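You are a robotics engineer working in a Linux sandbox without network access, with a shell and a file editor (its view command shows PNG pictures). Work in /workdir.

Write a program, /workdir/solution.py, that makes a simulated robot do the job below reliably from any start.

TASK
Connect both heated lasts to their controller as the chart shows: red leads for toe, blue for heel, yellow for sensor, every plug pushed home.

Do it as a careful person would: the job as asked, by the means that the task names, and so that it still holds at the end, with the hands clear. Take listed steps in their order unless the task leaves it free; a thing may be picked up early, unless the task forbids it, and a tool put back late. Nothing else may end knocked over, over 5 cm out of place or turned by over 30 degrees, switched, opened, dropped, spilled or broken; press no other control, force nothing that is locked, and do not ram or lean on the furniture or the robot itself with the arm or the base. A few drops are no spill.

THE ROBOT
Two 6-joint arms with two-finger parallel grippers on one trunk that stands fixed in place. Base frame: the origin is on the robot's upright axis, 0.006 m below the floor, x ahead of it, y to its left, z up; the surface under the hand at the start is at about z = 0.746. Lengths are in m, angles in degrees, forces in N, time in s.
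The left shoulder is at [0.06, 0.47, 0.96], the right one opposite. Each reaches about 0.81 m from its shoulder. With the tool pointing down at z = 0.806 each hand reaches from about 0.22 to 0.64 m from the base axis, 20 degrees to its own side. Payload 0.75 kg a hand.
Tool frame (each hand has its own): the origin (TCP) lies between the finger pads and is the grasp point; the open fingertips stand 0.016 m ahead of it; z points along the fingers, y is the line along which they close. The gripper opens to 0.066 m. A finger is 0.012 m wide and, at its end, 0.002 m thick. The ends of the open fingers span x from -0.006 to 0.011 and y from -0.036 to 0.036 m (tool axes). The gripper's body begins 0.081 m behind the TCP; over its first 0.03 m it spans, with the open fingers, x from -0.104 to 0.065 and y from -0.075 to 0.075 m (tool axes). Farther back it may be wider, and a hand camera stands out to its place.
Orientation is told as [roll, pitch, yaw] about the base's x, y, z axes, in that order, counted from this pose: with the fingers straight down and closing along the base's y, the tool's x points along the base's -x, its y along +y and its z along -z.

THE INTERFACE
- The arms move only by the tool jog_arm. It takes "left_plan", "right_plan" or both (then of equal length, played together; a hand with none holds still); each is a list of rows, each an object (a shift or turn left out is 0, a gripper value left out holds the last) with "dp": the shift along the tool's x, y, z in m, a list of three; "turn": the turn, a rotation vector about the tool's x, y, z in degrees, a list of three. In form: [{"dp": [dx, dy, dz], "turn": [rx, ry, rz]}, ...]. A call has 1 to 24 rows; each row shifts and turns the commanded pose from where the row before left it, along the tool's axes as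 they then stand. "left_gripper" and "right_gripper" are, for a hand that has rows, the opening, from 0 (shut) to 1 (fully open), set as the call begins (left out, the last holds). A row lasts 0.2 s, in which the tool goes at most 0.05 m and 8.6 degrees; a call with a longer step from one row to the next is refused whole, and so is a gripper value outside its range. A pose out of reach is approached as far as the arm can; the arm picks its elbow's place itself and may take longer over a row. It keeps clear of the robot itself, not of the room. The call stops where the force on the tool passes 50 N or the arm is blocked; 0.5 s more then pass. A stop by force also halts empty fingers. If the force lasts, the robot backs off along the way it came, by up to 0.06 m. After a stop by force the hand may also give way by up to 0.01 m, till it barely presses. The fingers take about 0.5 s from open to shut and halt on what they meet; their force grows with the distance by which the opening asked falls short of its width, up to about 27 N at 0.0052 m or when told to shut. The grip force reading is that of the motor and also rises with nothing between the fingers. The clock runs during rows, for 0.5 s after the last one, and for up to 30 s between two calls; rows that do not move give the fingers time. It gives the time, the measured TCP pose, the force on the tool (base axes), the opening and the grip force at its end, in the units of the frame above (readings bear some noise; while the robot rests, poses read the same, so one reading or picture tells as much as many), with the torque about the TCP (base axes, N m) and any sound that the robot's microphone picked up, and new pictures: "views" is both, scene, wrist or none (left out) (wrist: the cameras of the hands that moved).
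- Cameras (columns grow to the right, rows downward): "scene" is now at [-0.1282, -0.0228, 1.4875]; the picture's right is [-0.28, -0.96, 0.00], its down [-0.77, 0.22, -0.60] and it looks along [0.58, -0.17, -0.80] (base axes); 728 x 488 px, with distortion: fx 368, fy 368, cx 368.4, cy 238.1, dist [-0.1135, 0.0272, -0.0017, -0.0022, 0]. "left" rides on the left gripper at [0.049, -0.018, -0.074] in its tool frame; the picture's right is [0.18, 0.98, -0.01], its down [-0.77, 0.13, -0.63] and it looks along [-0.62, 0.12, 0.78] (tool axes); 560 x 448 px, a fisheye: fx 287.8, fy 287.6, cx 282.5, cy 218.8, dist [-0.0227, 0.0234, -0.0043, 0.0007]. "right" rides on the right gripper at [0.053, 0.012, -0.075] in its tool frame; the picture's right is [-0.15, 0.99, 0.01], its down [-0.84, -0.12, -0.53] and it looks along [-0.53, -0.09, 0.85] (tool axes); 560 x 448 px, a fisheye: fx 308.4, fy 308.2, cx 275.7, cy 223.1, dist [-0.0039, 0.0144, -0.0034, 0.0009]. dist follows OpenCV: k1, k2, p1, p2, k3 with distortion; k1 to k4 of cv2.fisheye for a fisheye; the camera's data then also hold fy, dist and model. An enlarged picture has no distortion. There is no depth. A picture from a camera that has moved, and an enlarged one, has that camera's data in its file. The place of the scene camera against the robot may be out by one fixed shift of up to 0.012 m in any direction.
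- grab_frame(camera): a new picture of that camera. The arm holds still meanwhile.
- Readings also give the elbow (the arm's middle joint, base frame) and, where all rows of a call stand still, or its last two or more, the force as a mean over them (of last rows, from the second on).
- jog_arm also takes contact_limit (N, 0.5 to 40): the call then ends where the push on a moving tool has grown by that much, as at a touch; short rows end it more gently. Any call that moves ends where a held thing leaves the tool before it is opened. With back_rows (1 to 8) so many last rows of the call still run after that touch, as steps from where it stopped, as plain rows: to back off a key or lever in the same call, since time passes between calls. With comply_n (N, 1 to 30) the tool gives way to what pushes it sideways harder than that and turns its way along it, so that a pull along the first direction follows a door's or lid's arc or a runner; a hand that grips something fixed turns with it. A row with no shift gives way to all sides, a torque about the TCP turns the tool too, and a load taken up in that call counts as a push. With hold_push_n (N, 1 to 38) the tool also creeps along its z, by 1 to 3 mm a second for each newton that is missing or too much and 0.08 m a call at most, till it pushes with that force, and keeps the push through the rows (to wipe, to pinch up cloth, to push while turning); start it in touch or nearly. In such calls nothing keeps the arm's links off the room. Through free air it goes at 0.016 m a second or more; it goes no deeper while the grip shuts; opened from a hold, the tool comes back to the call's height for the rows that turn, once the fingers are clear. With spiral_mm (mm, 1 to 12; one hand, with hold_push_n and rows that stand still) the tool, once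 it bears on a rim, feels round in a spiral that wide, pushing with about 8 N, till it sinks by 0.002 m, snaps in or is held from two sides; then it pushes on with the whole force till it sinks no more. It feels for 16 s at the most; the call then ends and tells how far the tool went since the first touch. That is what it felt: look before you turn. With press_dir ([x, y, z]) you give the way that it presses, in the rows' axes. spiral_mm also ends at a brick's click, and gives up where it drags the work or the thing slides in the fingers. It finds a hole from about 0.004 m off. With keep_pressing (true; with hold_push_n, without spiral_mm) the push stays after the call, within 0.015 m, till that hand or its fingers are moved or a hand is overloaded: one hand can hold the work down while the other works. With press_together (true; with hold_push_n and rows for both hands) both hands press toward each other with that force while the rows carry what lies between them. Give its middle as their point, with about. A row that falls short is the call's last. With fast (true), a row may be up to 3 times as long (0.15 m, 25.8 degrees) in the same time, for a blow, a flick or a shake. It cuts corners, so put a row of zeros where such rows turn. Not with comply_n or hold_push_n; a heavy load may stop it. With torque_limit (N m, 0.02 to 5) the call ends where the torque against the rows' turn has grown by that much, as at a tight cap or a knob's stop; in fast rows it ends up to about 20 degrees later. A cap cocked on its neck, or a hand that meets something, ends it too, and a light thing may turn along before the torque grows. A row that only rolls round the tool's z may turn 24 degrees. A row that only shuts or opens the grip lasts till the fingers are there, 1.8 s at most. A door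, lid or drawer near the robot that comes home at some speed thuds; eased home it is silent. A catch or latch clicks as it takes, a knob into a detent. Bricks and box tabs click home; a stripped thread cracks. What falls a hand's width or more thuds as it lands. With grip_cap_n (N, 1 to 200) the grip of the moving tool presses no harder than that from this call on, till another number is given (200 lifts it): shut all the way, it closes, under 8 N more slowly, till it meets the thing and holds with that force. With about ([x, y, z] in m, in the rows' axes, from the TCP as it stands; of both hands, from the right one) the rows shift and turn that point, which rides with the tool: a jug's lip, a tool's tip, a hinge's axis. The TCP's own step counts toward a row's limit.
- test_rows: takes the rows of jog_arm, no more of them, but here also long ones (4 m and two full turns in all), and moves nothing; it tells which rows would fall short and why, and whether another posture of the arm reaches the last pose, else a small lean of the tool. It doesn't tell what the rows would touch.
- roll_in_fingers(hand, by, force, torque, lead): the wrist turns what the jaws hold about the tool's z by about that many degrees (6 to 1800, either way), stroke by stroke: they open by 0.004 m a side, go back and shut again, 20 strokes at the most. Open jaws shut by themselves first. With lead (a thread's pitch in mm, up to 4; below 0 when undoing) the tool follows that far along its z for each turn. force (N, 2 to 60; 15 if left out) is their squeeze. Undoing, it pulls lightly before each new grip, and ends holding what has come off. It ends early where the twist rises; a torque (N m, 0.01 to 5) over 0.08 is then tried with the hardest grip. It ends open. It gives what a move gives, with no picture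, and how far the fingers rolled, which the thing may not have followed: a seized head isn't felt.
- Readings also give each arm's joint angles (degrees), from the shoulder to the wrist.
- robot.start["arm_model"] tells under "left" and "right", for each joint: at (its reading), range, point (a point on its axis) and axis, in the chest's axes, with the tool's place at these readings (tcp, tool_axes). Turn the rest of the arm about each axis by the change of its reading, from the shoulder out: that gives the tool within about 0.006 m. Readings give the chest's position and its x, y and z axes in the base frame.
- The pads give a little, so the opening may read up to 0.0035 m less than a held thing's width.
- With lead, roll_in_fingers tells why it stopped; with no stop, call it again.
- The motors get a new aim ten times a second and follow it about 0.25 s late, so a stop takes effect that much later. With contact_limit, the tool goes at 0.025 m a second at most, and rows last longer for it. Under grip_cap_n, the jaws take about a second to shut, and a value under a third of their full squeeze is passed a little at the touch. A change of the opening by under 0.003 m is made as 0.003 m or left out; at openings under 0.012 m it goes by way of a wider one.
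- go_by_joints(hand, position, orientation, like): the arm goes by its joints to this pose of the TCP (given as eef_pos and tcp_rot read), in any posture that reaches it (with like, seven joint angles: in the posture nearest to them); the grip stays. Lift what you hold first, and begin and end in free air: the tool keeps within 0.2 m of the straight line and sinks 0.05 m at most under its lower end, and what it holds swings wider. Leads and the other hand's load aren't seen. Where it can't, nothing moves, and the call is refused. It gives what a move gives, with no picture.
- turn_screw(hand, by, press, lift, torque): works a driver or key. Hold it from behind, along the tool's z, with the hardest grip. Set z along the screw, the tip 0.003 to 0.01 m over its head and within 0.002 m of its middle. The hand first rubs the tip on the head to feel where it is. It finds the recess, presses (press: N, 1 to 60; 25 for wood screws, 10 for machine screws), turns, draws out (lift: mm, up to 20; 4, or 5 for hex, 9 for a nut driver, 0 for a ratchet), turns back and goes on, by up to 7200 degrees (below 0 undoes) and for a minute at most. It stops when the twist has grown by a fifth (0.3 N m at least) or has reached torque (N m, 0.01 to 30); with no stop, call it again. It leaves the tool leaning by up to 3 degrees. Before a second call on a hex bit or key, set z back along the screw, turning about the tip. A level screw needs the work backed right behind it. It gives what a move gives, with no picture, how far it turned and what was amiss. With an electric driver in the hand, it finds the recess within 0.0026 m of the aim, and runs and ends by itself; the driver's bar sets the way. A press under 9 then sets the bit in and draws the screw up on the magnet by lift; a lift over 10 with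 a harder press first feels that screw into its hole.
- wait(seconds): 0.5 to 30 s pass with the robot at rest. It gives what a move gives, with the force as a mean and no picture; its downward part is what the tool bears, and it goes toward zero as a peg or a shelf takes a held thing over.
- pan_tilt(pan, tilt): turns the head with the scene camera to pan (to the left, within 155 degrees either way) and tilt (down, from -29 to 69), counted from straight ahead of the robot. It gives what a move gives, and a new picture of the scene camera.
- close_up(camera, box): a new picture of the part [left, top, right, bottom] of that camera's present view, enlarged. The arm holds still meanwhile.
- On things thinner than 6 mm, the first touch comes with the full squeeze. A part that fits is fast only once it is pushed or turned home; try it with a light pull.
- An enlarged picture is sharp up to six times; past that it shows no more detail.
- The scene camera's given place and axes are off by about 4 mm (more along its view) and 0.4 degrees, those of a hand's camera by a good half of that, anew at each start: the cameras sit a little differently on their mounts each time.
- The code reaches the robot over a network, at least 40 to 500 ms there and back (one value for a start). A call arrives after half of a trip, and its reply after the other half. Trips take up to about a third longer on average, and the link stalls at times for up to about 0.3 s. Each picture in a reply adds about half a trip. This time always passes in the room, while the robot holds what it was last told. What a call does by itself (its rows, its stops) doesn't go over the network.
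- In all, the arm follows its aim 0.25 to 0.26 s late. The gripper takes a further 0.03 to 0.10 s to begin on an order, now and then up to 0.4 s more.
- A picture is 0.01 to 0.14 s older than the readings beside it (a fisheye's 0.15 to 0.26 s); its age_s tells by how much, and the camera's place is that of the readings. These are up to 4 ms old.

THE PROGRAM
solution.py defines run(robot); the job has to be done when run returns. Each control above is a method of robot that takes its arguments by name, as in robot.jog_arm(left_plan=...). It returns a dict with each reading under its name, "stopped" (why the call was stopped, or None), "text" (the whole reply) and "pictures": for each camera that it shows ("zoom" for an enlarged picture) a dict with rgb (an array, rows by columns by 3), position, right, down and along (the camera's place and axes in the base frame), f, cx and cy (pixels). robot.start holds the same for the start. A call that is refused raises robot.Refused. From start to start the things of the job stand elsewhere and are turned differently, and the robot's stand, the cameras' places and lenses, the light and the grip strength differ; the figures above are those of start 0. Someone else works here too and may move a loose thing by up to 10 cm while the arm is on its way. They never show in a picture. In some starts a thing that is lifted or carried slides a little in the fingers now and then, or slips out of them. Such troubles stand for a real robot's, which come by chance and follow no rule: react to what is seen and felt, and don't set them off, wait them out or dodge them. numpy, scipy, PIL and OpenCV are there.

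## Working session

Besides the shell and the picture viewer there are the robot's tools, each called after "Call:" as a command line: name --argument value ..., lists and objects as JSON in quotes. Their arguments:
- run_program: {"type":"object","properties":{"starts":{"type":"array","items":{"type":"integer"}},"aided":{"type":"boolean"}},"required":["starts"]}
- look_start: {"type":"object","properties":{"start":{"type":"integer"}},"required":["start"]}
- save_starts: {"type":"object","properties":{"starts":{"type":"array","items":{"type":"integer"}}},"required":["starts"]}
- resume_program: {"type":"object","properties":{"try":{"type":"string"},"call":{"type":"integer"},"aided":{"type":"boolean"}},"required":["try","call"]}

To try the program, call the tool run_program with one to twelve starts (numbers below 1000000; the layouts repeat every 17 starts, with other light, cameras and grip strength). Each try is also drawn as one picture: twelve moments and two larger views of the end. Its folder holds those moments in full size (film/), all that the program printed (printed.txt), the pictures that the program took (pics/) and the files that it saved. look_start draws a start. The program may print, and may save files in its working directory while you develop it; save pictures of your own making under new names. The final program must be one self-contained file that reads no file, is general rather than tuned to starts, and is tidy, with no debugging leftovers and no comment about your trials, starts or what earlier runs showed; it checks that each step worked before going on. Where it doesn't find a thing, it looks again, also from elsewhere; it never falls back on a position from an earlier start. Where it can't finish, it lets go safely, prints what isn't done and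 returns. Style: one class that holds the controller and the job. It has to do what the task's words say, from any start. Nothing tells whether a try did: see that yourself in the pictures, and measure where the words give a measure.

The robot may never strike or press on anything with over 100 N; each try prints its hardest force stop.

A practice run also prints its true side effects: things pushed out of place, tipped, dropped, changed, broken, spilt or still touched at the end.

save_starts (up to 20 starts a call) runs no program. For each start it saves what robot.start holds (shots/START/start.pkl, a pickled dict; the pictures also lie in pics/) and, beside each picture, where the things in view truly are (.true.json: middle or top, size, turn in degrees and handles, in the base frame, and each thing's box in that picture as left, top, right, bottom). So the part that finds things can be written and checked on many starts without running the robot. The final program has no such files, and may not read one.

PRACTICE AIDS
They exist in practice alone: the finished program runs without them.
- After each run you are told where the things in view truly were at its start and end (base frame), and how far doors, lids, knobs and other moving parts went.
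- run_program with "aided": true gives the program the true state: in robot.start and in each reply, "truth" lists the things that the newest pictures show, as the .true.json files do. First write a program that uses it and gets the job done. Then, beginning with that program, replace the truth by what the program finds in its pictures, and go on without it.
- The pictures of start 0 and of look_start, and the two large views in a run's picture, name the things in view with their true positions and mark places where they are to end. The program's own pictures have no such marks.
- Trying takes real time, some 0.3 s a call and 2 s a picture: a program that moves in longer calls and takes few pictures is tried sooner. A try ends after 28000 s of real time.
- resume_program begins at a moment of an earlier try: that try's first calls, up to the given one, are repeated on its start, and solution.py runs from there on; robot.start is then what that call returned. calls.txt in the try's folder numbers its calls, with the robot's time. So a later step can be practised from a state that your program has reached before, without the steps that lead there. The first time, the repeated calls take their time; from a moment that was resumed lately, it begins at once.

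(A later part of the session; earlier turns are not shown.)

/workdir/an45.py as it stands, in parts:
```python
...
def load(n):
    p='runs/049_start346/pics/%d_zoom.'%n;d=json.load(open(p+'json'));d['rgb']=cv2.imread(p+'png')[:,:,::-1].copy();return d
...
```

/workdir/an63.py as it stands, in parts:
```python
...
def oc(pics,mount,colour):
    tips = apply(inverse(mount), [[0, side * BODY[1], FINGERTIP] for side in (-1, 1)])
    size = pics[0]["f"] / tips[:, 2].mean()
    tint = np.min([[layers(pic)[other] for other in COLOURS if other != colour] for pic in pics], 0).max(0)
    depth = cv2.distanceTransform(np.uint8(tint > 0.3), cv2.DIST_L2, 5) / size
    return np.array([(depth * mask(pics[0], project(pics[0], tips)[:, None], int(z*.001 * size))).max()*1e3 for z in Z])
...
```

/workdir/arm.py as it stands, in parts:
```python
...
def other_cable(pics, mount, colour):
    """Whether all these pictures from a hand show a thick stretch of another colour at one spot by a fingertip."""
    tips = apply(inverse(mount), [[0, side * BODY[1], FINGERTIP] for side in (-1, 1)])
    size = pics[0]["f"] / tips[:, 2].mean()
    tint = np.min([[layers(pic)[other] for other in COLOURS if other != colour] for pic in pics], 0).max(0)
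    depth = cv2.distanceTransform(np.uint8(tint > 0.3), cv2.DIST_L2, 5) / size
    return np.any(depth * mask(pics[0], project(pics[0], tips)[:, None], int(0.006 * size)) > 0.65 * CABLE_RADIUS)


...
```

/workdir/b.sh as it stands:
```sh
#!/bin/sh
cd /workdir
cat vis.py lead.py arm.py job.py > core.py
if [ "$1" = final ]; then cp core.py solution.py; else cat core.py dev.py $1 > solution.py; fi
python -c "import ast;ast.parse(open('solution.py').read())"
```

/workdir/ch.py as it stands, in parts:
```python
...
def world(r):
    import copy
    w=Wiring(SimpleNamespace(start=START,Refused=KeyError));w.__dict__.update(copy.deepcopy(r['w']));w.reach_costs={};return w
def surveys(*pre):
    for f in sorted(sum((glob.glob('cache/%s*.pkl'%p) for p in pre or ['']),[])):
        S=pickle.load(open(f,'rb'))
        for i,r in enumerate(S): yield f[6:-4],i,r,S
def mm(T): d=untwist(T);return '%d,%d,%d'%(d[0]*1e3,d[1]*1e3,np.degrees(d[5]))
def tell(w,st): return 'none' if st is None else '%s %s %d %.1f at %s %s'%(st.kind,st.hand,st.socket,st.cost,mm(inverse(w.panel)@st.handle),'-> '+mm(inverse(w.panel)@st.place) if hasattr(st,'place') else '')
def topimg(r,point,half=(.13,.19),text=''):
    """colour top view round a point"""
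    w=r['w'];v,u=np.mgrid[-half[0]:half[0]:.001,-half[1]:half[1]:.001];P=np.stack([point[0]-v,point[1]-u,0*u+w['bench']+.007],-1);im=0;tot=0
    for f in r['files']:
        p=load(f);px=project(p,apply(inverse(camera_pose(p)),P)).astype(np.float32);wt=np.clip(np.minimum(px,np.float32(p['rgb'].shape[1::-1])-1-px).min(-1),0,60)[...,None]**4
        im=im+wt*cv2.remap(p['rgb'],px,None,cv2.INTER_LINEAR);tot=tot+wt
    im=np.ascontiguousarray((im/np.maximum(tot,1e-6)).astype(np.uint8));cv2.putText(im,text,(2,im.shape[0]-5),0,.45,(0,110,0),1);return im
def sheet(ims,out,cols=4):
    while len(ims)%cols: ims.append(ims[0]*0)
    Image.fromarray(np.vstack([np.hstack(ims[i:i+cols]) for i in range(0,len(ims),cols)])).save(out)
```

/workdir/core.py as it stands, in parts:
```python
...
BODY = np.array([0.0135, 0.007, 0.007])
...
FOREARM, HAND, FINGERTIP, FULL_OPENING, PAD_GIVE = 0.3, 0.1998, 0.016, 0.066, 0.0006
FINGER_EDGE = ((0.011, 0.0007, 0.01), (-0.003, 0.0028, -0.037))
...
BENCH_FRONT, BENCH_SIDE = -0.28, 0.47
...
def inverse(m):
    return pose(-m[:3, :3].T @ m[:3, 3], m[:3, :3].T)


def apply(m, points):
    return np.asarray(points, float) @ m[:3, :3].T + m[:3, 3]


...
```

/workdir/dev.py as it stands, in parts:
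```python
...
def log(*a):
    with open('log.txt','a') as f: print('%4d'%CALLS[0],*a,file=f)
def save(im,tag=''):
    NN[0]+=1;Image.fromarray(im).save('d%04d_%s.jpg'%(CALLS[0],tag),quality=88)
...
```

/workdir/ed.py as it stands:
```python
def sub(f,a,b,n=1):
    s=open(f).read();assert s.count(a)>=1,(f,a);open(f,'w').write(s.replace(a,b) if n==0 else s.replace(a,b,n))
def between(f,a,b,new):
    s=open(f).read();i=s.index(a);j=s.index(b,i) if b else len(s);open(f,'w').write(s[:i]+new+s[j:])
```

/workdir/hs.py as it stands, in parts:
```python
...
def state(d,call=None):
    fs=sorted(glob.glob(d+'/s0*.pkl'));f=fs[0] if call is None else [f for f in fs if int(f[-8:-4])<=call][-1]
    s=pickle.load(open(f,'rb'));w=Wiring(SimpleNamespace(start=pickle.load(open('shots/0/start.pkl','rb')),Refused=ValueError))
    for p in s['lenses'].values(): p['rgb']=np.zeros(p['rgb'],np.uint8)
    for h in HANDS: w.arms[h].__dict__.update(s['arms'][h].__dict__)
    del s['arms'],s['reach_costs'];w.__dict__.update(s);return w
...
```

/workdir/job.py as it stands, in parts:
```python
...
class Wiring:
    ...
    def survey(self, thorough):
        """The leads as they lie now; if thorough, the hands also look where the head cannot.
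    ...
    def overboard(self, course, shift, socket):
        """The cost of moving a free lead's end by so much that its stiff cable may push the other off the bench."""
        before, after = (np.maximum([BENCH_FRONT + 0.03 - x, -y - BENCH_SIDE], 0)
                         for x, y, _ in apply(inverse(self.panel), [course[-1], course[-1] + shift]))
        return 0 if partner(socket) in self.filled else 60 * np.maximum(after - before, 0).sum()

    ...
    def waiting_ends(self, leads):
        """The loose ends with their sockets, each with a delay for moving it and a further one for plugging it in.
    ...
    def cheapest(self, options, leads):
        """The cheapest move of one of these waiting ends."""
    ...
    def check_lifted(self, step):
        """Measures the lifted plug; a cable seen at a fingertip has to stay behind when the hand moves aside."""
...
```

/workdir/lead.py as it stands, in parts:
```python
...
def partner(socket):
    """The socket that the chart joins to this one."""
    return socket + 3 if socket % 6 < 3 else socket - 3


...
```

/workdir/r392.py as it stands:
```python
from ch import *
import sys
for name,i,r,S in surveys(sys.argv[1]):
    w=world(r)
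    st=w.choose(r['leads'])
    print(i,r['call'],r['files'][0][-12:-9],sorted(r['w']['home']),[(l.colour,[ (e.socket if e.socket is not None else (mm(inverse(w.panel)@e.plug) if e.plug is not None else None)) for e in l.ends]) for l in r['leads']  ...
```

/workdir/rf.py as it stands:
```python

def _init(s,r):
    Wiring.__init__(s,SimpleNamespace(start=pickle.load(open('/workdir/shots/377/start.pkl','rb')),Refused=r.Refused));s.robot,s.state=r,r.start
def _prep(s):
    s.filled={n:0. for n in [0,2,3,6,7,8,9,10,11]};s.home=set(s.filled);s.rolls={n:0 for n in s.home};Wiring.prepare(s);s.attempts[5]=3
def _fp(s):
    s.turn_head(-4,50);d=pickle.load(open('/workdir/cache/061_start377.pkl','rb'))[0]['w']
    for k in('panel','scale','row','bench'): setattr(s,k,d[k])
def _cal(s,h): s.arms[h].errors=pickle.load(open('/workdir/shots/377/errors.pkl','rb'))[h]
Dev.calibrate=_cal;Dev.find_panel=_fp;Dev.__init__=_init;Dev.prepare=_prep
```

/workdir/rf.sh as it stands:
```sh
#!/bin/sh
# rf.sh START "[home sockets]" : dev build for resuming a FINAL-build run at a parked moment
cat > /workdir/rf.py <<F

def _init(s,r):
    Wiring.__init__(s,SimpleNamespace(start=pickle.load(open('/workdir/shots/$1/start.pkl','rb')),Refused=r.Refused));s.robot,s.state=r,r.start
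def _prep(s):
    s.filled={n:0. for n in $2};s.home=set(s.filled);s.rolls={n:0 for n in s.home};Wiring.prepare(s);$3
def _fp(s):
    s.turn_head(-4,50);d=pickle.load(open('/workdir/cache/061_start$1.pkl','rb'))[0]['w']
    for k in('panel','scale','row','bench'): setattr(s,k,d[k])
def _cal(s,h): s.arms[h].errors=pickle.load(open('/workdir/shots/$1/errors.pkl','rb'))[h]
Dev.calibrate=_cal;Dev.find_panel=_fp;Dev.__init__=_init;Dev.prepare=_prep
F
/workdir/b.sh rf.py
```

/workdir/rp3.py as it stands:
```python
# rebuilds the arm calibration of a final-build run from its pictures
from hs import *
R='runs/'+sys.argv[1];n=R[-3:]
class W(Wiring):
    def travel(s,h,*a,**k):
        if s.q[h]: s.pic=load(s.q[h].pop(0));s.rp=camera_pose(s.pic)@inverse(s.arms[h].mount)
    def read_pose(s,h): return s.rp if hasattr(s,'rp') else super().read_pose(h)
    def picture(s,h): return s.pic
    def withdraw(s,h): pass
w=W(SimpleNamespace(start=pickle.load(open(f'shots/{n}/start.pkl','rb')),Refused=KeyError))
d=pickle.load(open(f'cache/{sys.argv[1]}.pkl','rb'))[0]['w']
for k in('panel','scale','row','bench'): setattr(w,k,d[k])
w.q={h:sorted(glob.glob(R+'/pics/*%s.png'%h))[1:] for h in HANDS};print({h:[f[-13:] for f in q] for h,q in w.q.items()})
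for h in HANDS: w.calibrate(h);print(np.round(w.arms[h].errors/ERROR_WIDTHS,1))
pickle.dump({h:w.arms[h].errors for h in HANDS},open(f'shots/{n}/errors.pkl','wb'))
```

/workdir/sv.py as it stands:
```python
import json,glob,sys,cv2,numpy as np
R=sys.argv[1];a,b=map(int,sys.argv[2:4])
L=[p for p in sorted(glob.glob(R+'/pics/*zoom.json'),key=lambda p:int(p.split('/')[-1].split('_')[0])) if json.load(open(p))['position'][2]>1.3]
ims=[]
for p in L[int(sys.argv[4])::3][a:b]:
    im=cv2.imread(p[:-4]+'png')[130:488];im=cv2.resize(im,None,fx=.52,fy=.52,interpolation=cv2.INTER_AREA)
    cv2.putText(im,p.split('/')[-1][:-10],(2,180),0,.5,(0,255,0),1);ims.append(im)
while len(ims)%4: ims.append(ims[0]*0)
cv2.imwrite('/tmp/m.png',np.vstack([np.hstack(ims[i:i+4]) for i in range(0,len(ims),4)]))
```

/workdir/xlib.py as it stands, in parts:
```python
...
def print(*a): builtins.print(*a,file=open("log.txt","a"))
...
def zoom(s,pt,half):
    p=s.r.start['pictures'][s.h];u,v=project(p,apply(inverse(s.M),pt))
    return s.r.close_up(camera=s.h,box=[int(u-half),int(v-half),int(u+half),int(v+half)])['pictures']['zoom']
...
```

```bash
cd /workdir && sed -i 's/\[\[0, side \* BODY\[1\], FINGERTIP\]/[[0.011, side * BODY[1], FINGERTIP]/; s/^Z=.*/Z=(4,5,6,8,10)/' an63.py && python an63.py
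```

```text
928 1.2 [ 71  86  99 109 131] [6 8 9 9 9]
928 1.5 [ 48  59  68  82 103] [6 7 7 7 7]
928 1.8 [34 47 51 65 78] [3 6 7 7 7]
runs/034_start253 148 2.5 [2.3 2.4 2.5 2.6 2.7] [2.3 2.3 2.4 2.4 2.4]
runs/041_start277 446 2.6 [1.7 2.8 3.1 3.1 3.1] [0. 0. 0. 0. 0.]
runs/041_start282 290 2.4 [1.6 1.8 2.1 2.2 2.3] [1.6 1.8 2.1 2.2 2.3]
runs/041_start286 340 1.4 [1.8 2.2 2.4 2.5 2.6] [1.1 1.4 1.4 1.4 1.4]
runs/047_start324 247 3.0 [3.2 3.3 3.3 3.4 3.4] [2.6 2.7 2.8 2.8 2.8]
runs/049_start346 167 2.2 [2.5 2.9 2.9 2.9 2.9] [1.6 1.9 2.1 2.1 2.1]
runs/049_start346 973 2.8 [3.  3.  3.  3.  3.1] [2.4 2.5 2.5 2.5 2.5]
runs/059_start362 92 0 [0.  0.5 1.5 3.5 5.6] [0.  0.  0.  0.1 1.1]
runs/061_start377 358 1.3 [0.8 1.8 2.8 3.  3.9] [0.3 1.1 1.4 1.4 1.4]
runs/069_start392 190 3.5 [3.1 3.2 3.5 3.6 3.7] [0.5 1.6 2.5 3.6 3.6]
runs/069_start392 217 2.3 [2.  2.2 2.2 2.3 2.4] [1.8 2.2 2.2 2.3 2.3]
```

```bash
cd /workdir && python - <<'E'
from ed import *
sub('arm.py','[[0, side * BODY[1], FINGERTIP] for side in (-1, 1)])\n    size','[[FINGER_EDGE[0][0], side * BODY[1], FINGERTIP] for side in (-1, 1)])\n    size')
sub('arm.py','int(0.006 * size)','int(0.005 * size)')
sub('rf.sh',"'/workdir/cache/061_start$1.pkl'","'$(ls /workdir/cache/*_start$1.pkl | head -1)'")
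E
python rp3.py 069_start392 && ./rf.sh 392 "[0,6,7,9,10]"
```

```text
{'left': ['/009_left.png', '/011_left.png', '/014_left.png', '/016_left.png', '/019_left.png', '/021_left.png', '/296_left.png', '/301_left.png', '/305_left.png', '/431_left.png', '/435_left.png', '/439_left.png', '/503_left.png', '/507_left.png'], 'right': ['028_right.png', '030_right.png', '033_right.png', '036_right.png', '039_right.png', '043_right.png', '309_right.png', '314_right.png', '444_right.png', '448_right.png', '512_right.png', '516_right.png']}
[-0.1  0.9 -0.   0.3 -0.2 -0.  -1.  -0.1  0.6  0.   0.2 -0.  -0.1 -0.1
  0.   0.8  0.6  0.5 -0.3  0.1 -0. ]
[ 0.1  0.4  0.7  0.1  0.2  0.2  0.3 -0.1 -0.1  0.  -0.  -0.  -0.1 -0.4
  0.   1.2  0.1 -0.4  0.   0.3  0.1]
```

Call:
resume_program --try "069_start392" --call 205

```text
start 392: the program ran to its end; ended at 914 s after 257 calls; force stops 0; side effects: none; picture: runs/071_start392/film.png
truly, at the start (base frame, m): red lead middle [0.288, 0.091, 0.749]; red plug middle [0.344, 0.238, 0.751], turned -94.0 degrees; red plug middle [0.334, -0.067, 0.751], turned -98.0 degrees; blue lead middle [0.296, 0.102, 0.748]; blue plug middle [0.219, 0.257, 0.751], turned -66.0 degrees; blue plug middle [0.356, -0.061, 0.751], turned -108.0 degrees; yellow lead middle [0.458, 0.195, 0.748]; yellow plug middle [0.412, 0.364, 0.751], turned -89.0 degrees; yellow plug middle [0.482, 0.029, 0.751], turned -107.0 degrees; red lead middle [0.448, -0.226, 0.748]; red plug middle [0.455, -0.053, 0.751], turned -80.0 degrees; red plug middle [0.441, -0.399, 0.751], turned -116.0 degrees; blue lead middle [0.508, -0.318, 0.748]; blue plug middle [0.494, -0.146, 0.751], turned -61.0 degrees; blue plug middle [0.565, -0.48, 0.751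], turned -107.0 degrees; yellow lead middle [0.366, -0.346, 0.748]
truly, at the end (base frame, m): red lead middle [0.41, 0.151, 0.772]; red plug middle [0.469, 0.263, 0.786], turned 15.0 degrees; red plug middle [0.508, 0.07, 0.786], turned -121.0 degrees; blue lead middle [0.418, 0.108, 0.774]; blue plug middle [0.477, 0.22, 0.786], turned 37.0 degrees; blue plug middle [0.516, 0.026, 0.786], turned -85.0 degrees; yellow lead middle [0.432, 0.074, 0.777]; yellow plug middle [0.488, 0.176, 0.786], turned -104.0 degrees; yellow plug middle [0.528, -0.018, 0.786], turned 5.0 degrees; red lead middle [0.475, -0.174, 0.772]; red plug middle [0.534, -0.062, 0.786], turned 33.0 degrees; red plug middle [0.572, -0.256, 0.786], turned -145.0 degrees; blue lead middle [0.484, -0.219, 0.771]; blue plug middle [0.543, -0.106, 0.786], turned -79.0 degrees; blue plug middle [0.581, -0.3, 0.786], turned -79.0 degrees; yellow lead middle [0.491, -0.261, 0.774]
All twelve plugs are home.
```

```bash
cd /workdir && grep -E "STEP|SETBACK|SURVEY|!!|END" runs/071_start392/log.txt | grep -v "snap" | cut -c1-170; ./rf.sh 392 "[0,2,3,5,6,7,8,9,10,11]"
```

```text
   6 SURVEY False home [0, 6, 7, 9, 10]  ['r##', 'r#o', 'b##', 'boo', 'yoo', 'yoo'] t=333
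   6 STEP left red 3 cost 1.9 at [-202.6   61.9  -32. ] [ -0.   -0.  -98.4] grasp [-35.   0.  -0.] z15 
  18   SETBACK another cable is caught in the fingers
  28 SURVEY False home [0, 6, 7, 9, 10]  ['r##', 'ro#', 'b##', 'boo', 'yoo', 'yoo'] t=399
  28 STEP left red 3 cost 3.5 at [-204.6   68.5  -32. ] [  -0.   -0. -101.] grasp [-15.   0.  -0.] z16 SHIFT-shift [-160.    68.5  -32. ] [ -0.   -0.  -92.6]
  48 SURVEY False home [0, 6, 7, 9, 10]  ['r##', 'r#o', 'b##', 'boo', 'yoo', 'yoo'] t=441
  48 STEP left red 3 cost 0.9 at [-162.4   68.1  -32. ] [  0.    0.  -82.3] grasp [-25.   0.  -0.] z12 
  76 SURVEY False home [0, 3, 6, 7, 9, 10]  ['r##', 'r##', 'b##', 'boo', 'yoo', 'yoo'] t=498
  76 STEP left yellow 2 cost 1.7 at [-139.7  415.8  -32. ] [  0.    0.  111.5] grasp [-40.  10.   0.] z12 
 107 SURVEY False home [0, 2, 3, 6, 7, 9, 10]  ['r##', 'r##', 'b##', 'boo', 'yoo', 'yo#'] t=570
 107 STEP right yellow 5 cost 0.3 at [-106.2   -6.8  -32. ] [  0.    0.  -34.3] grasp [-35.   0.  -0.] z11 
 135 SURVEY False home [0, 2, 3, 5, 6, 7, 9, 10]  ['r##', 'r##', 'b##', 'boo', 'y##', 'yoo'] t=623
 135 STEP right yellow 11 cost 0.9 at [-179.7 -421.3  -32. ] [  0.    0.  -57.2] grasp [-40.   0.  -0.] z11 
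 164 SURVEY False home [0, 2, 3, 5, 6, 7, 9, 10, 11]  ['r##', 'r##', 'b##', 'boo', 'y##', 'y#o'] t=681
 164 STEP right yellow 8 cost 0.2 at [-197.3 -101.1  -32. ] [ 0.   0.  79.2] grasp [-35.   0.  -0.] z11 
 192 SURVEY False home [0, 2, 3, 5, 6, 7, 8, 9, 10, 11]  ['r##', 'r##', 'b##', 'boo', 'y##', 'y##'] t=739
 192 STEP right blue 4 cost 0.5 at [-181.9   19.9  -32. ] [  0.    0.  -72.4] grasp [-30.   0.  -0.] z12 
 227 SURVEY False home [0, 2, 3, 4, 5, 6, 7, 8, 9, 10, 11]  ['r##', 'r##', 'b##', 'bo#', 'y##', 'y##'] t=819
 227 STEP left blue 1 cost 2.6 at [-236.4  304.1  -32. ] [  0.    0.  106.4] grasp [-40.  10.   0.] z12 
 257 SURVEY False home [0, 1, 2, 3, 4, 5, 6, 7, 8, 9, 10, 11]  ['r##', 'r##', 'b##', 'b##', 'y##', 'y##'] t=890
 257 END 12 missing [] steps 9 t=890
```

Call:
resume_program --try "069_start392" --call 443

```text
start 392: the program ran to its end; ended at 1317 s after 178 calls; force stops 0; side effects: wj left heel lead a on the floor; picture: runs/072_start392/film.png
truly, at the start (base frame, m): red lead middle [0.288, 0.091, 0.749]; red plug middle [0.344, 0.238, 0.751], turned -94.0 degrees; red plug middle [0.334, -0.067, 0.751], turned -98.0 degrees; blue lead middle [0.296, 0.102, 0.748]; blue plug middle [0.219, 0.257, 0.751], turned -66.0 degrees; blue plug middle [0.356, -0.061, 0.751], turned -108.0 degrees; yellow lead middle [0.458, 0.195, 0.748]; yellow plug middle [0.412, 0.364, 0.751], turned -89.0 degrees; yellow plug middle [0.482, 0.029, 0.751], turned -107.0 degrees; red lead middle [0.448, -0.226, 0.748]; red plug middle [0.455, -0.053, 0.751], turned -80.0 degrees; red plug middle [0.441, -0.399, 0.751], turned -116.0 degrees; blue lead middle [0.508, -0.318, 0.748]; blue plug middle [0.494, -0.146, 0.751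], turned -61.0 degrees; blue plug middle [0.565, -0.48, 0.751], turned -107.0 degrees; yellow lead middle [0.366, -0.346, 0.748]
truly, at the end (base frame, m): red lead middle [0.409, 0.152, 0.776]; red plug middle [0.469, 0.263, 0.786], turned 12.0 degrees; red plug middle [0.508, 0.069, 0.787], turned 5.0 degrees; blue lead middle [0.15, 0.23, 0.023]; blue plug middle [0.303, 0.169, 0.014], turned -131.0 degrees; blue plug middle [0.029, 0.188, 0.057], turned 162.0 degrees; yellow lead middle [0.424, 0.066, 0.775]; yellow plug middle [0.481, 0.174, 0.785], turned -165.0 degrees; yellow plug middle [0.527, -0.017, 0.786], turned -17.0 degrees; red lead middle [0.474, -0.173, 0.775]; red plug middle [0.534, -0.062, 0.786], turned 157.0 degrees; red plug middle [0.572, -0.256, 0.786], turned -141.0 degrees; blue lead middle [0.484, -0.219, 0.772]; blue plug middle [0.543, -0.106, 0.786], turned -79.0 degrees; blue plug middle [0.581, -0.299, 0.786], turned -80.0 degrees; yellow lead middle [0.491, -0.262, 0.774]
Not done: the blue plug for the left last is not in.
Not done: the blue plug for the controller's left side is not in.
```

```bash
cd /workdir && grep -E "STEP|SETBACK|SURVEY|!!|END|cable|grip" runs/072_start392/log.txt | grep -v "snap" | cut -c1-170; cat > r392c.py <<'E'
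from ch import *
ims=[]
for name,i,r,S in surveys(sys.argv[1]):
    w=world(r);ims.append(topimg(r,apply(w.panel,[-.16,float(sys.argv[2]),0]),(.17,.19),str(r['call'])))
sheet(ims[:8],'/tmp/m.png')
E
python mkcache.py 072_; python r392c.py 072_ .19
```

```text
   6 SURVEY False home [0, 2, 6, 7, 8, 9, 10]  ['r##', 'r#o', 'b##', 'bo?', 'yo#', 'yo#'] t=565
   6 STEP right yellow 5 cost 0.5 at [-97.5 -37.  -32. ] [  0.   0. -36.] grasp [-40.   0.  -0.] z11 
  12   grip 0.013 24.7
  34 SURVEY False home [0, 2, 5, 6, 7, 8, 9, 10]  ['r##', 'r#?', 'b##', 'bo?', 'y##', 'yo#'] t=640
  34 STEP right yellow 11 cost 1.0 at [ -29.  -334.7  -32. ] [  0.    0.  -39.3] grasp [-40.   0.  -0.] z11 
  41   grip 0.013 25.3
  63 SURVEY False home [0, 2, 5, 6, 7, 8, 9, 10, 11]  ['r##', 'r#?', 'b##', 'bo?', 'y##', 'y##'] t=702
  63 STEP left red 3 cost 5.1 at [-144.5  200.4  -32. ] [  0.    0.  -72.5] grasp [-15.   0.  -0.] z9 SHIFT-drag [-160.   320.4  -32. ] [  0.   0. -77.]
  65   cable [-7.  -2.2 10. ]
  67   grip 0.0015 24.9
  73   grip 0.0015 24.9
  75   grip 0.0 19.9
  76   !! SHED 4
 101 SURVEY True home [0, 2, 5, 6, 7, 8, 9, 10, 11]  ['r##', 'r#o', 'b##', 'bo?', 'y##', 'y##'] t=792
 101 STEP left blue 1 cost 4.6 at [-156.7  153.3  -32. ] [  0.    0.  -28.1] grasp [15.  0. -0.] z9 SHIFT-drag [-125.   273.3  -32. ] [  0.    0.  -78.3]
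 103   cable [-11.7  -2.3  18. ]
 105   grip 0.0022 25.2
 111    !! jog_arm None ['heard: thud, thud']
 111   grip 0.0 18.6
 133 SURVEY True home [0, 2, 5, 6, 7, 8, 9, 10, 11]  ['r##', 'r#o', 'b##', 'y##', 'y##'] t=903
 133 STEP left red 3 cost 1.3 at [-180.9  167.8  -32. ] [  0.    0.  -71.2] grasp [-20.   0.  -0.] z12 
 139   grip 0.013 24.8
 159 SURVEY False home [0, 2, 3, 5, 6, 7, 8, 9, 10, 11]  ['r##', 'r##', 'b##', 'y##', 'y##'] t=992
 178 SURVEY True home [0, 2, 3, 5, 6, 7, 8, 9, 10, 11]  ['r##', 'r##', 'b##', 'y##', 'y##'] t=1064
 178 END 10 missing [1, 4] steps 5 t=1064Traceback (most recent call last):
  File "/workdir/mkcache.py", line 28, in <module>
    if not os.path.exists(o): pickle.dump((dev if glob.glob(d+'/s0*.pkl') else fin)(d),open(o,'wb'))
                                          ~~~~~~~~~~~~~~~~~~~~~~~~~~~~~~~~~~~~~~~~~^^^
  File "/workdir/mkcache.py", line 11, in dev
    w=state(d,c);F=[Z[c+k] for k in (1,2,3)];pics=[load(x) for x in F];w.bench_pictures=lambda:pics
                    ~^^^^^
KeyError: 61
Traceback (most recent call last):
  File "/workdir/r392c.py", line 5, in <module>
    sheet(ims[:8],'/tmp/m.png')
    ~~~~~^^^^^^^^^^^^^^^^^^^^^^
  File "/workdir/ch.py", line 22, in sheet
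    Image.fromarray(np.vstack([np.hstack(ims[i:i+cols]) for i in range(0,len(ims),cols)])).save(out)
                    ~~~~~~~~~^^^^^^^^^^^^^^^^^^^^^^^^^^^^^^^^^^^^^^^^^^^^^^^^^^^^^^^^^^^^
ValueError: need at least one array to concatenate
```

View /tmp/m.png

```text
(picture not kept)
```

```bash
cd /workdir && rm -f cache/072_*; cat > r72.py <<'E'
from ch import *
d='runs/072_start392'
fs=[f for f in sorted(glob.glob(d+'/pics/*zoom.png'),key=lambda f:int(f.split('/')[-1].split('_')[0])) if json.load(open(f[:-3]+'json'))['position'][2]>1.3]
S=sorted(glob.glob(d+'/s0*.pkl'));fs=fs[-3*len(S):];ims=[]
for i,f in enumerate(S[:5]):
    w=state(d,int(f[-8:-4]));F=fs[3*i:3*i+3];pics=[load(x) for x in F];w.bench_pictures=lambda:pics;L=w.survey(False)
    if i: ims.append(topimg(dict(w=w.__dict__,files=F),apply(w.panel,[-.16,.19,0]),(.17,.19),str(i)))
    if i==3:
        for o in w.waiting_ends(L): print(o[0],o[1],o[4],o[3].seen,mm(inverse(w.panel)@o[3].plug),tell(w,w.cheapest([o],L)))
sheet(ims,'/tmp/m.png')
for name,i,r,S in surveys('069_start392'):
    if i in(9,13,15):
        w=world(r);pics=[load(x) for x in r['files']];w.bench_pictures=lambda:pics;L=w.survey(False);print(i)
        for o in w.waiting_ends(L): print(o[0],o[1],o[4],o[3].seen,mm(inverse(w.panel)@o[3].plug),tell(w,w.cheapest([o],L)))
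E
python r72.py
```

```text
-4.5 0 3 True -174,175,-68 direct left 3 2.1 at -174,175,-68 
16.55087320234071 0 1 True -102,166,36 drag left 1 4.6 at -156,153,-28 -> -125,273,-78
17.250873202340713 0 4 False -396,101,-128 drag left 4 6.8 at -291,189,174 -> -125,269,-148
9
19.977473413014735 0 1 False -333,255,168 drag left 1 6.6 at -280,244,168 -> -160,284,-170
12.677473413014736 0 4 True -30,151,34 drag left 4 6.6 at -148,179,-32 -> -159,259,-40
15.700000000000001 0 8 True -190,-110,51 direct right 8 0.5 at -190,-110,51 
15.000000000000002 0 11 True -179,-421,-57 direct right 11 1.0 at -179,-421,-57 
35.0850221261788 0 2 True -139,410,118 direct left 2 2.0 at -139,410,118 
11.785022126178797 0 5 True -119,81,-69 direct left 5 1.6 at -119,81,-69 
13
16.227468776842525 0 1 False -392,311,157 drag left 1 8.0 at -279,265,157 -> -125,385,-164
16.927468776842524 0 4 True -96,183,28 drag left 4 5.1 at -151,172,-50 -> -160,92,55
-6.0 0 2 True -138,305,96 direct left 2 1.1 at -138,305,96 
15
15.441671694364752 0 1 False -413,270,169 drag left 1 8.1 at -281,245,169 -> -125,325,-169
16.141671694364753 0 4 True -82,190,12 drag left 4 5.6 at -160,204,-22 -> -160,4,67
```

View /tmp/m.png

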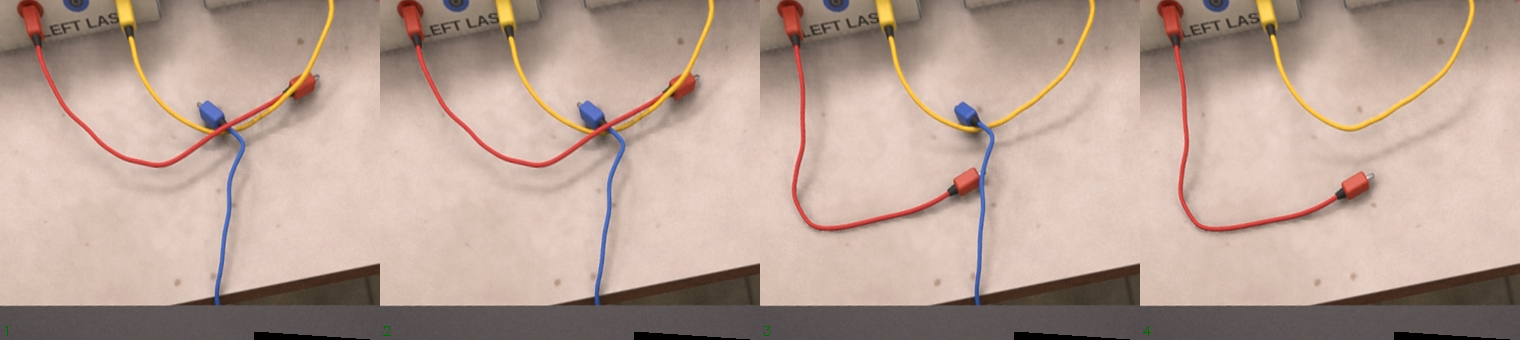

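```bash
cd /workdir && python - <<'E'
from ed import *
between('job.py','    def overboard(','    def free_spots','''    def overboard(self, course, shift, socket):
        """The cost of moving a free lead's end so that the other is pushed off the bench, or is left hanging."""
        before, after = (np.maximum([BENCH_FRONT + 0.03 - x, -y - BENCH_SIDE], 0)
                         for x, y, _ in apply(inverse(self.panel), [course[-1], course[-1] + shift]))
        return 0 if partner(socket) in self.filled else 60 * np.maximum(after - np.minimum(before, 0.04), 0).sum()

''')
E
./b.sh; python r72.py; ls cache | wc -l; cat > an64.py <<'E'
from ch import *
n=0
for name,i,r,S in surveys():
    w=world(r);n+=1
    for l in r['leads']:
        if all(e.socket is None for e in l.ends):
            P=apply(inverse(w.panel),l.course[[0,-1]])
            if P[:,0].min()<BENCH_FRONT-.01 or P[:,1].min()<-BENCH_SIDE-.04: print(name,i,l.colour,[(e.seen,mm(inverse(w.panel)@e.plug)) for e in l.ends])
    if len(r['leads'])!=6: print('   count',name,i,[l.colour[0] for l in r['leads']])
print(n)
E
python an64.py | awk '{k=$1 $2; if($1!="count")k=$1 $3; if(k!=p)print; p=k}' | head -50
```

```text
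-4.5 0 3 True -174,175,-68 direct left 3 2.1 at -174,175,-68 
16.55087320234071 0 1 True -102,166,36 drag left 1 6.2 at -272,184,-15 -> -160,384,-75
17.250873202340713 0 4 False -396,101,-128 drag left 4 6.8 at -291,189,174 -> -125,269,-148
9
19.977473413014735 0 1 False -333,255,168 drag left 1 6.6 at -280,244,168 -> -160,284,-170
12.677473413014736 0 4 True -30,151,34 drag left 4 7.0 at -217,218,-25 -> -200,338,-47
15.700000000000001 0 8 True -190,-110,51 direct right 8 0.5 at -190,-110,51 
15.000000000000002 0 11 True -179,-421,-57 direct right 11 1.0 at -179,-421,-57 
35.0850221261788 0 2 True -139,410,118 direct left 2 2.0 at -139,410,118 
11.785022126178797 0 5 True -119,81,-69 direct left 5 1.6 at -119,81,-69 
13
16.227468776842525 0 1 False -392,311,157 drag left 1 8.0 at -279,265,157 -> -125,385,-164
16.927468776842524 0 4 True -96,183,28 drag left 4 6.6 at -243,248,-34 -> -160,368,-71
-6.0 0 2 True -138,305,96 direct left 2 1.1 at -138,305,96 
15
15.441671694364752 0 1 False -413,270,169 drag left 1 8.1 at -281,245,169 -> -125,325,-169
16.141671694364753 0 4 True -82,190,12 drag left 4 7.4 at -235,232,-20 -> -125,392,-78
110
034_start253 0 red [(True, '-212,63,-62'), (False, '-303,376,86')]
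034_start258 0 blue [(True, '-216,58,-77'), (False, '-295,395,98')]
041_start275 1 blue [(True, '-217,57,-77'), (False, '-300,395,104')]
   count 041_start286 16 ['r', 'b', 'b', 'y', 'y']
043_start304 0 red [(True, '-212,60,-62'), (False, '-332,371,92')]
047_start326 3 blue [(True, '-215,57,-78'), (False, '-294,395,102')]
047_start338 0 red [(True, '-212,66,-62'), (False, '-321,367,83')]
059_start355 0 red [(True, '-211,70,-60'), (False, '-324,372,85')]
059_start360 1 blue [(True, '-215,55,-77'), (False, '-298,391,98')]
060_start372 0 red [(True, '-213,64,-62'), (False, '-309,376,83')]
   count 061_start377 21 ['r', 'b', 'b', 'y', 'y']
   count 061_start386 10 ['r', 'b', 'b', 'y', 'y']
069_start392 9 blue [(True, '-30,151,34'), (False, '-333,255,168')]
   count 069_start392 15 ['r', 'r', 'b', 'y', 'y']
1874
```

```bash
cd /workdir && ./rf.sh 392 "[0,2,3,5,6,7,8,9,10,11]"
```

```text
(no output)
```

Call:
resume_program --try "069_start392" --call 443

```text
start 392: the program ran to its end; ended at 1555 s after 292 calls; force stops 0; side effects: none; picture: runs/073_start392/film.png
truly, at the start (base frame, m): red lead middle [0.288, 0.091, 0.749]; red plug middle [0.344, 0.238, 0.751], turned -94.0 degrees; red plug middle [0.334, -0.067, 0.751], turned -98.0 degrees; blue lead middle [0.296, 0.102, 0.748]; blue plug middle [0.219, 0.257, 0.751], turned -66.0 degrees; blue plug middle [0.356, -0.061, 0.751], turned -108.0 degrees; yellow lead middle [0.458, 0.195, 0.748]; yellow plug middle [0.412, 0.364, 0.751], turned -89.0 degrees; yellow plug middle [0.482, 0.029, 0.751], turned -107.0 degrees; red lead middle [0.448, -0.226, 0.748]; red plug middle [0.455, -0.053, 0.751], turned -80.0 degrees; red plug middle [0.441, -0.399, 0.751], turned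 -116.0 degrees; blue lead middle [0.508, -0.318, 0.748]; blue plug middle [0.494, -0.146, 0.751], turned -61.0 degrees; blue plug middle [0.565, -0.48, 0.751], turned -107.0 degrees; yellow lead middle [0.366, -0.346, 0.748]
truly, at the end (base frame, m): red lead middle [0.445, 0.153, 0.818]; red plug middle [0.469, 0.262, 0.786], turned 100.0 degrees; red plug middle [0.508, 0.07, 0.787], turned 20.0 degrees; blue lead middle [0.452, 0.147, 0.802]; blue plug middle [0.477, 0.22, 0.787], turned 158.0 degrees; blue plug middle [0.516, 0.027, 0.786], turned -87.0 degrees; yellow lead middle [0.425, 0.066, 0.776]; yellow plug middle [0.481, 0.175, 0.785], turned -153.0 degrees; yellow plug middle [0.528, -0.018, 0.786], turned -42.0 degrees; red lead middle [0.474, -0.174, 0.775]; red plug middle [0.534, -0.062, 0.786], turned 156.0 degrees; red plug middle [0.572, -0.256, 0.786], turned -141.0 degrees; blue lead middle [0.484, -0.219, 0.771]; blue plug middle [0.543, -0.106, 0.786], turned -79.0 degrees; blue plug middle [0.581, -0.299, 0.786], turned -80.0 degrees; yellow lead middle [0.49, -0.262, 0.774]
All twelve plugs are home.
```

```bash
cd /workdir && grep -E "STEP|SETBACK|!!|END" runs/073_start392/log.txt | grep -v "snap" | cut -c1-150; python r392.py 069_start393 | sed -E 's/\[\(.*\)\] //' ; grep -n -i "stop" runs/069_start393/calls.txt runs/069_start393/printed.txt | head; python sv.py runs/069_start393 0 40 1
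```

```text
   6 STEP right yellow 5 cost 0.9 at [-97.5 -37.  -32. ] [  0.   0. -36.] grasp [-40.   0.  -0.] z11 
  34 STEP right yellow 11 cost 1.4 at [ -28.9 -334.7  -32. ] [  0.    0.  -39.2] grasp [-40.   0.  -0.] z11 
  62 STEP left red 3 cost 5.0 at [-140.2  195.9  -32. ] [  0.    0.  -72.5] grasp [-15.   0.  -0.] z9 SHIFT-drag [-160.   315.9  -32. ] [  0.    0.  -
  75   !! SHED 4
 100 STEP right blue 4 cost 2.6 at [-101.  170.  -32.] [ 0.   0.  36.6] grasp [-30.  10.  -0.] z13 
 129 STEP left red 3 cost 1.2 at [-192.3  159.8  -32. ] [  0.    0.  -77.5] grasp [-20.   0.  -0.] z12 
 155 STEP left blue 1 cost 9.1 at [-272.4  146.5  -32. ] [  0.   0. 169.] grasp [-15.   0.  -0.] z9 SHIFT-drag [-125.   306.5  -32. ] [  -0.    -0.  -
 173 STEP left blue 1 cost 5.3 at [-155.8  305.   -32. ] [  0.    0.  174.6] grasp [-15.   0. 180.] z11 SHIFT-shift [-125.  305.  -32.] [ 0.   0.  78.
 192 STEP left blue 1 cost 4.2 at [-131.6  328.3  -32. ] [  0.    0.  157.8] grasp [  0.   0. 180.] z10 SHIFT-shift [-125.   288.3  -32. ] [ 0.   0.  
 209 STEP left blue 1 cost 3.5 at [-146.8  335.4  -32. ] [  0.    0.  135.4] grasp [  0.   0. 180.] z10 SHIFT-shift [-160.   295.4  -32. ] [ 0.   0.  
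 226 STEP left blue 1 cost 3.6 at [-170.4  317.5  -32. ] [  0.   0. 136.] grasp [  0.   0. 180.] z10 SHIFT-shift [-160.   277.5  -32. ] [ 0.   0.  66.
 243 STEP left blue 1 cost 3.6 at [-184.7  317.9  -32. ] [  0.    0.  136.4] grasp [  0.   0. 180.] z10 SHIFT-shift [-160.   277.9  -32. ] [ 0.   0.  
 260 STEP left blue 1 cost 8.1 at [-180.3  314.2  -32. ] [  0.    0.  136.7] grasp [-40. -10.  -0.] z12 
 292 END 12 missing [] steps 12 t=735
0 34 046 [] direct right 10 0.4 at -125,-418,-94 
1 62 082 [10] drag left 5 6.2 at -76,127,-64 -> -160,127,-44
2 80 104 [10] direct right 7 0.6 at -101,-11,65 
3 111 141 [7, 10] direct right 5 0.5 at -71,12,-50 
4 139 172 [2, 7, 10] direct right 5 0.5 at -98,-41,-66 
5 167 204 [2, 5, 7, 10] direct left 1 0.3 at -262,377,99 
6 194 233 [1, 2, 5, 7, 10] direct left 4 0.9 at -234,31,-106 
7 224 266 [1, 2, 4, 5, 7, 10] direct left 0 0.5 at -180,378,101 
8 252 296 [0, 1, 2, 4, 5, 7, 10] shift left 3 2.6 at -186,35,-120 -> -200,115,-133
9 272 318 [0, 1, 2, 4, 5, 7, 10] drag left 3 4.5 at -144,207,-57 -> -160,247,-88
10 288 335 [0, 1, 2, 4, 5, 7, 10] direct left 3 3.5 at -120,108,-86 
11 321 370 [0, 1, 2, 3, 4, 5, 7, 10] direct right 9 0.9 at -158,-293,-98 
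12 350 400 [0, 1, 2, 3, 4, 5, 7, 9, 10] direct right 6 0.7 at -179,38,81 
13 378 430 [0, 1, 2, 3, 4, 5, 6, 7, 9, 10] direct right 8 0.6 at -197,-52,81 
14 408 461 [0, 1, 2, 3, 4, 5, 6, 7, 8, 9, 10] drag right 11 10.3 at -240,-257,-134 -> -160,-217,-147
15 424 478 [0, 1, 2, 3, 4, 5, 6, 7, 8, 9, 10] direct right 11 1.9 at -233,-333,-106 
16 453 508 [0, 1, 2, 3, 4, 5, 6, 7, 8, 9, 10, 11] [] none
```

View /tmp/m.png

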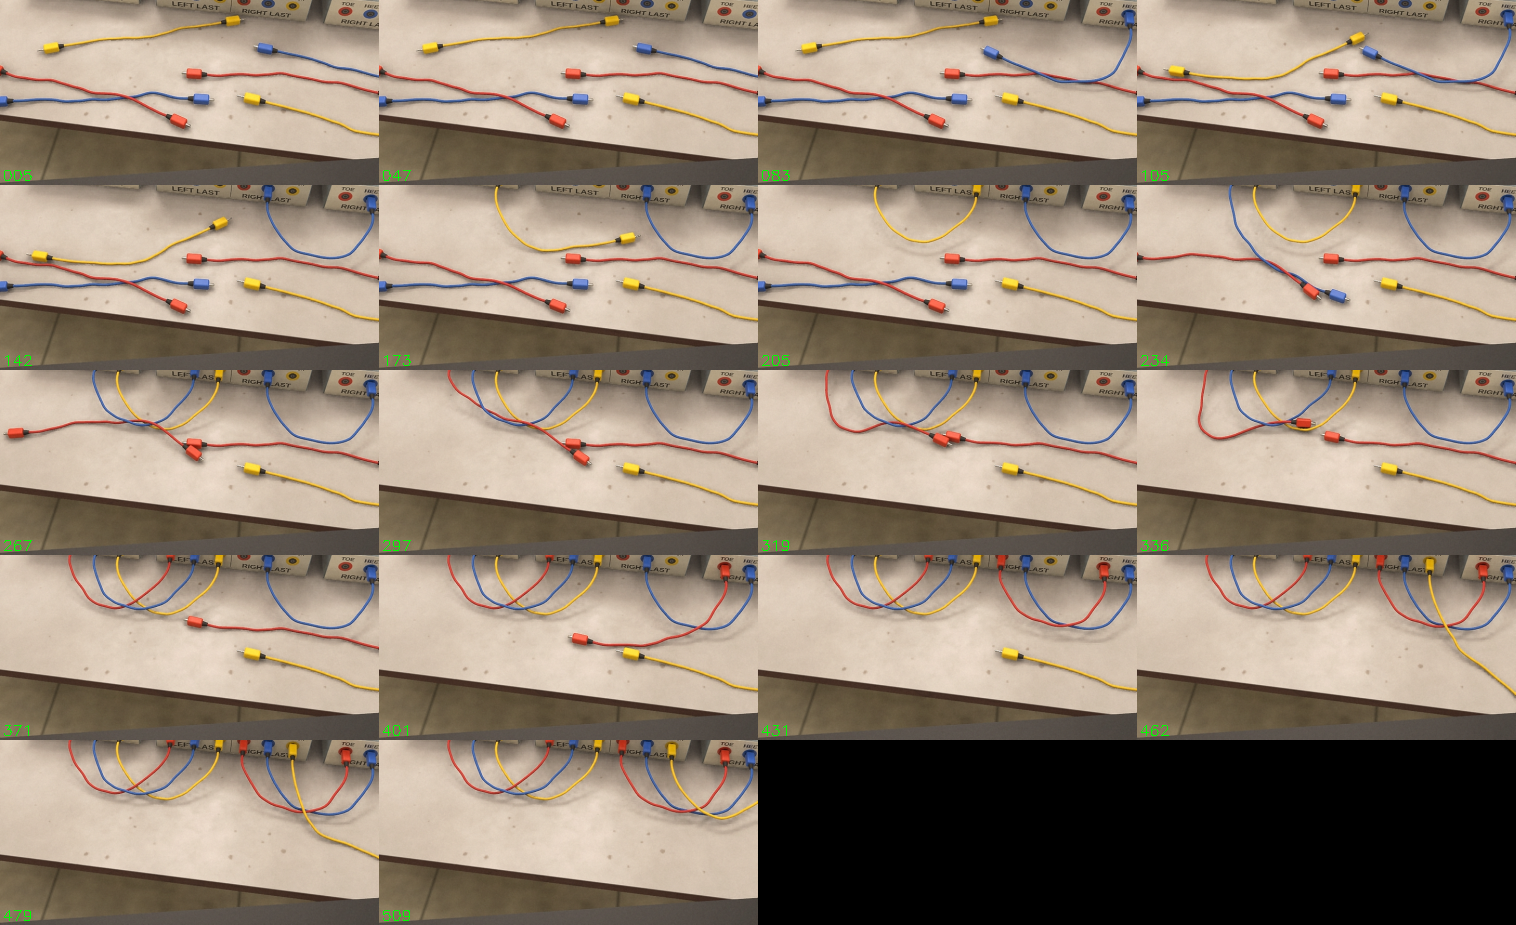

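```bash
cd /workdir && cat >> dev.py <<'E'
_oc=other_cable
def other_cable(pics,*a):
    r=_oc(pics,*a)
    if len(pics)>1: save(np.hstack([p['rgb'] for p in pics]),'other');log('  OTHER',r)
    return r
E
./b.sh; cp core.py v/core_v33.py
```

```text
(no output)
```

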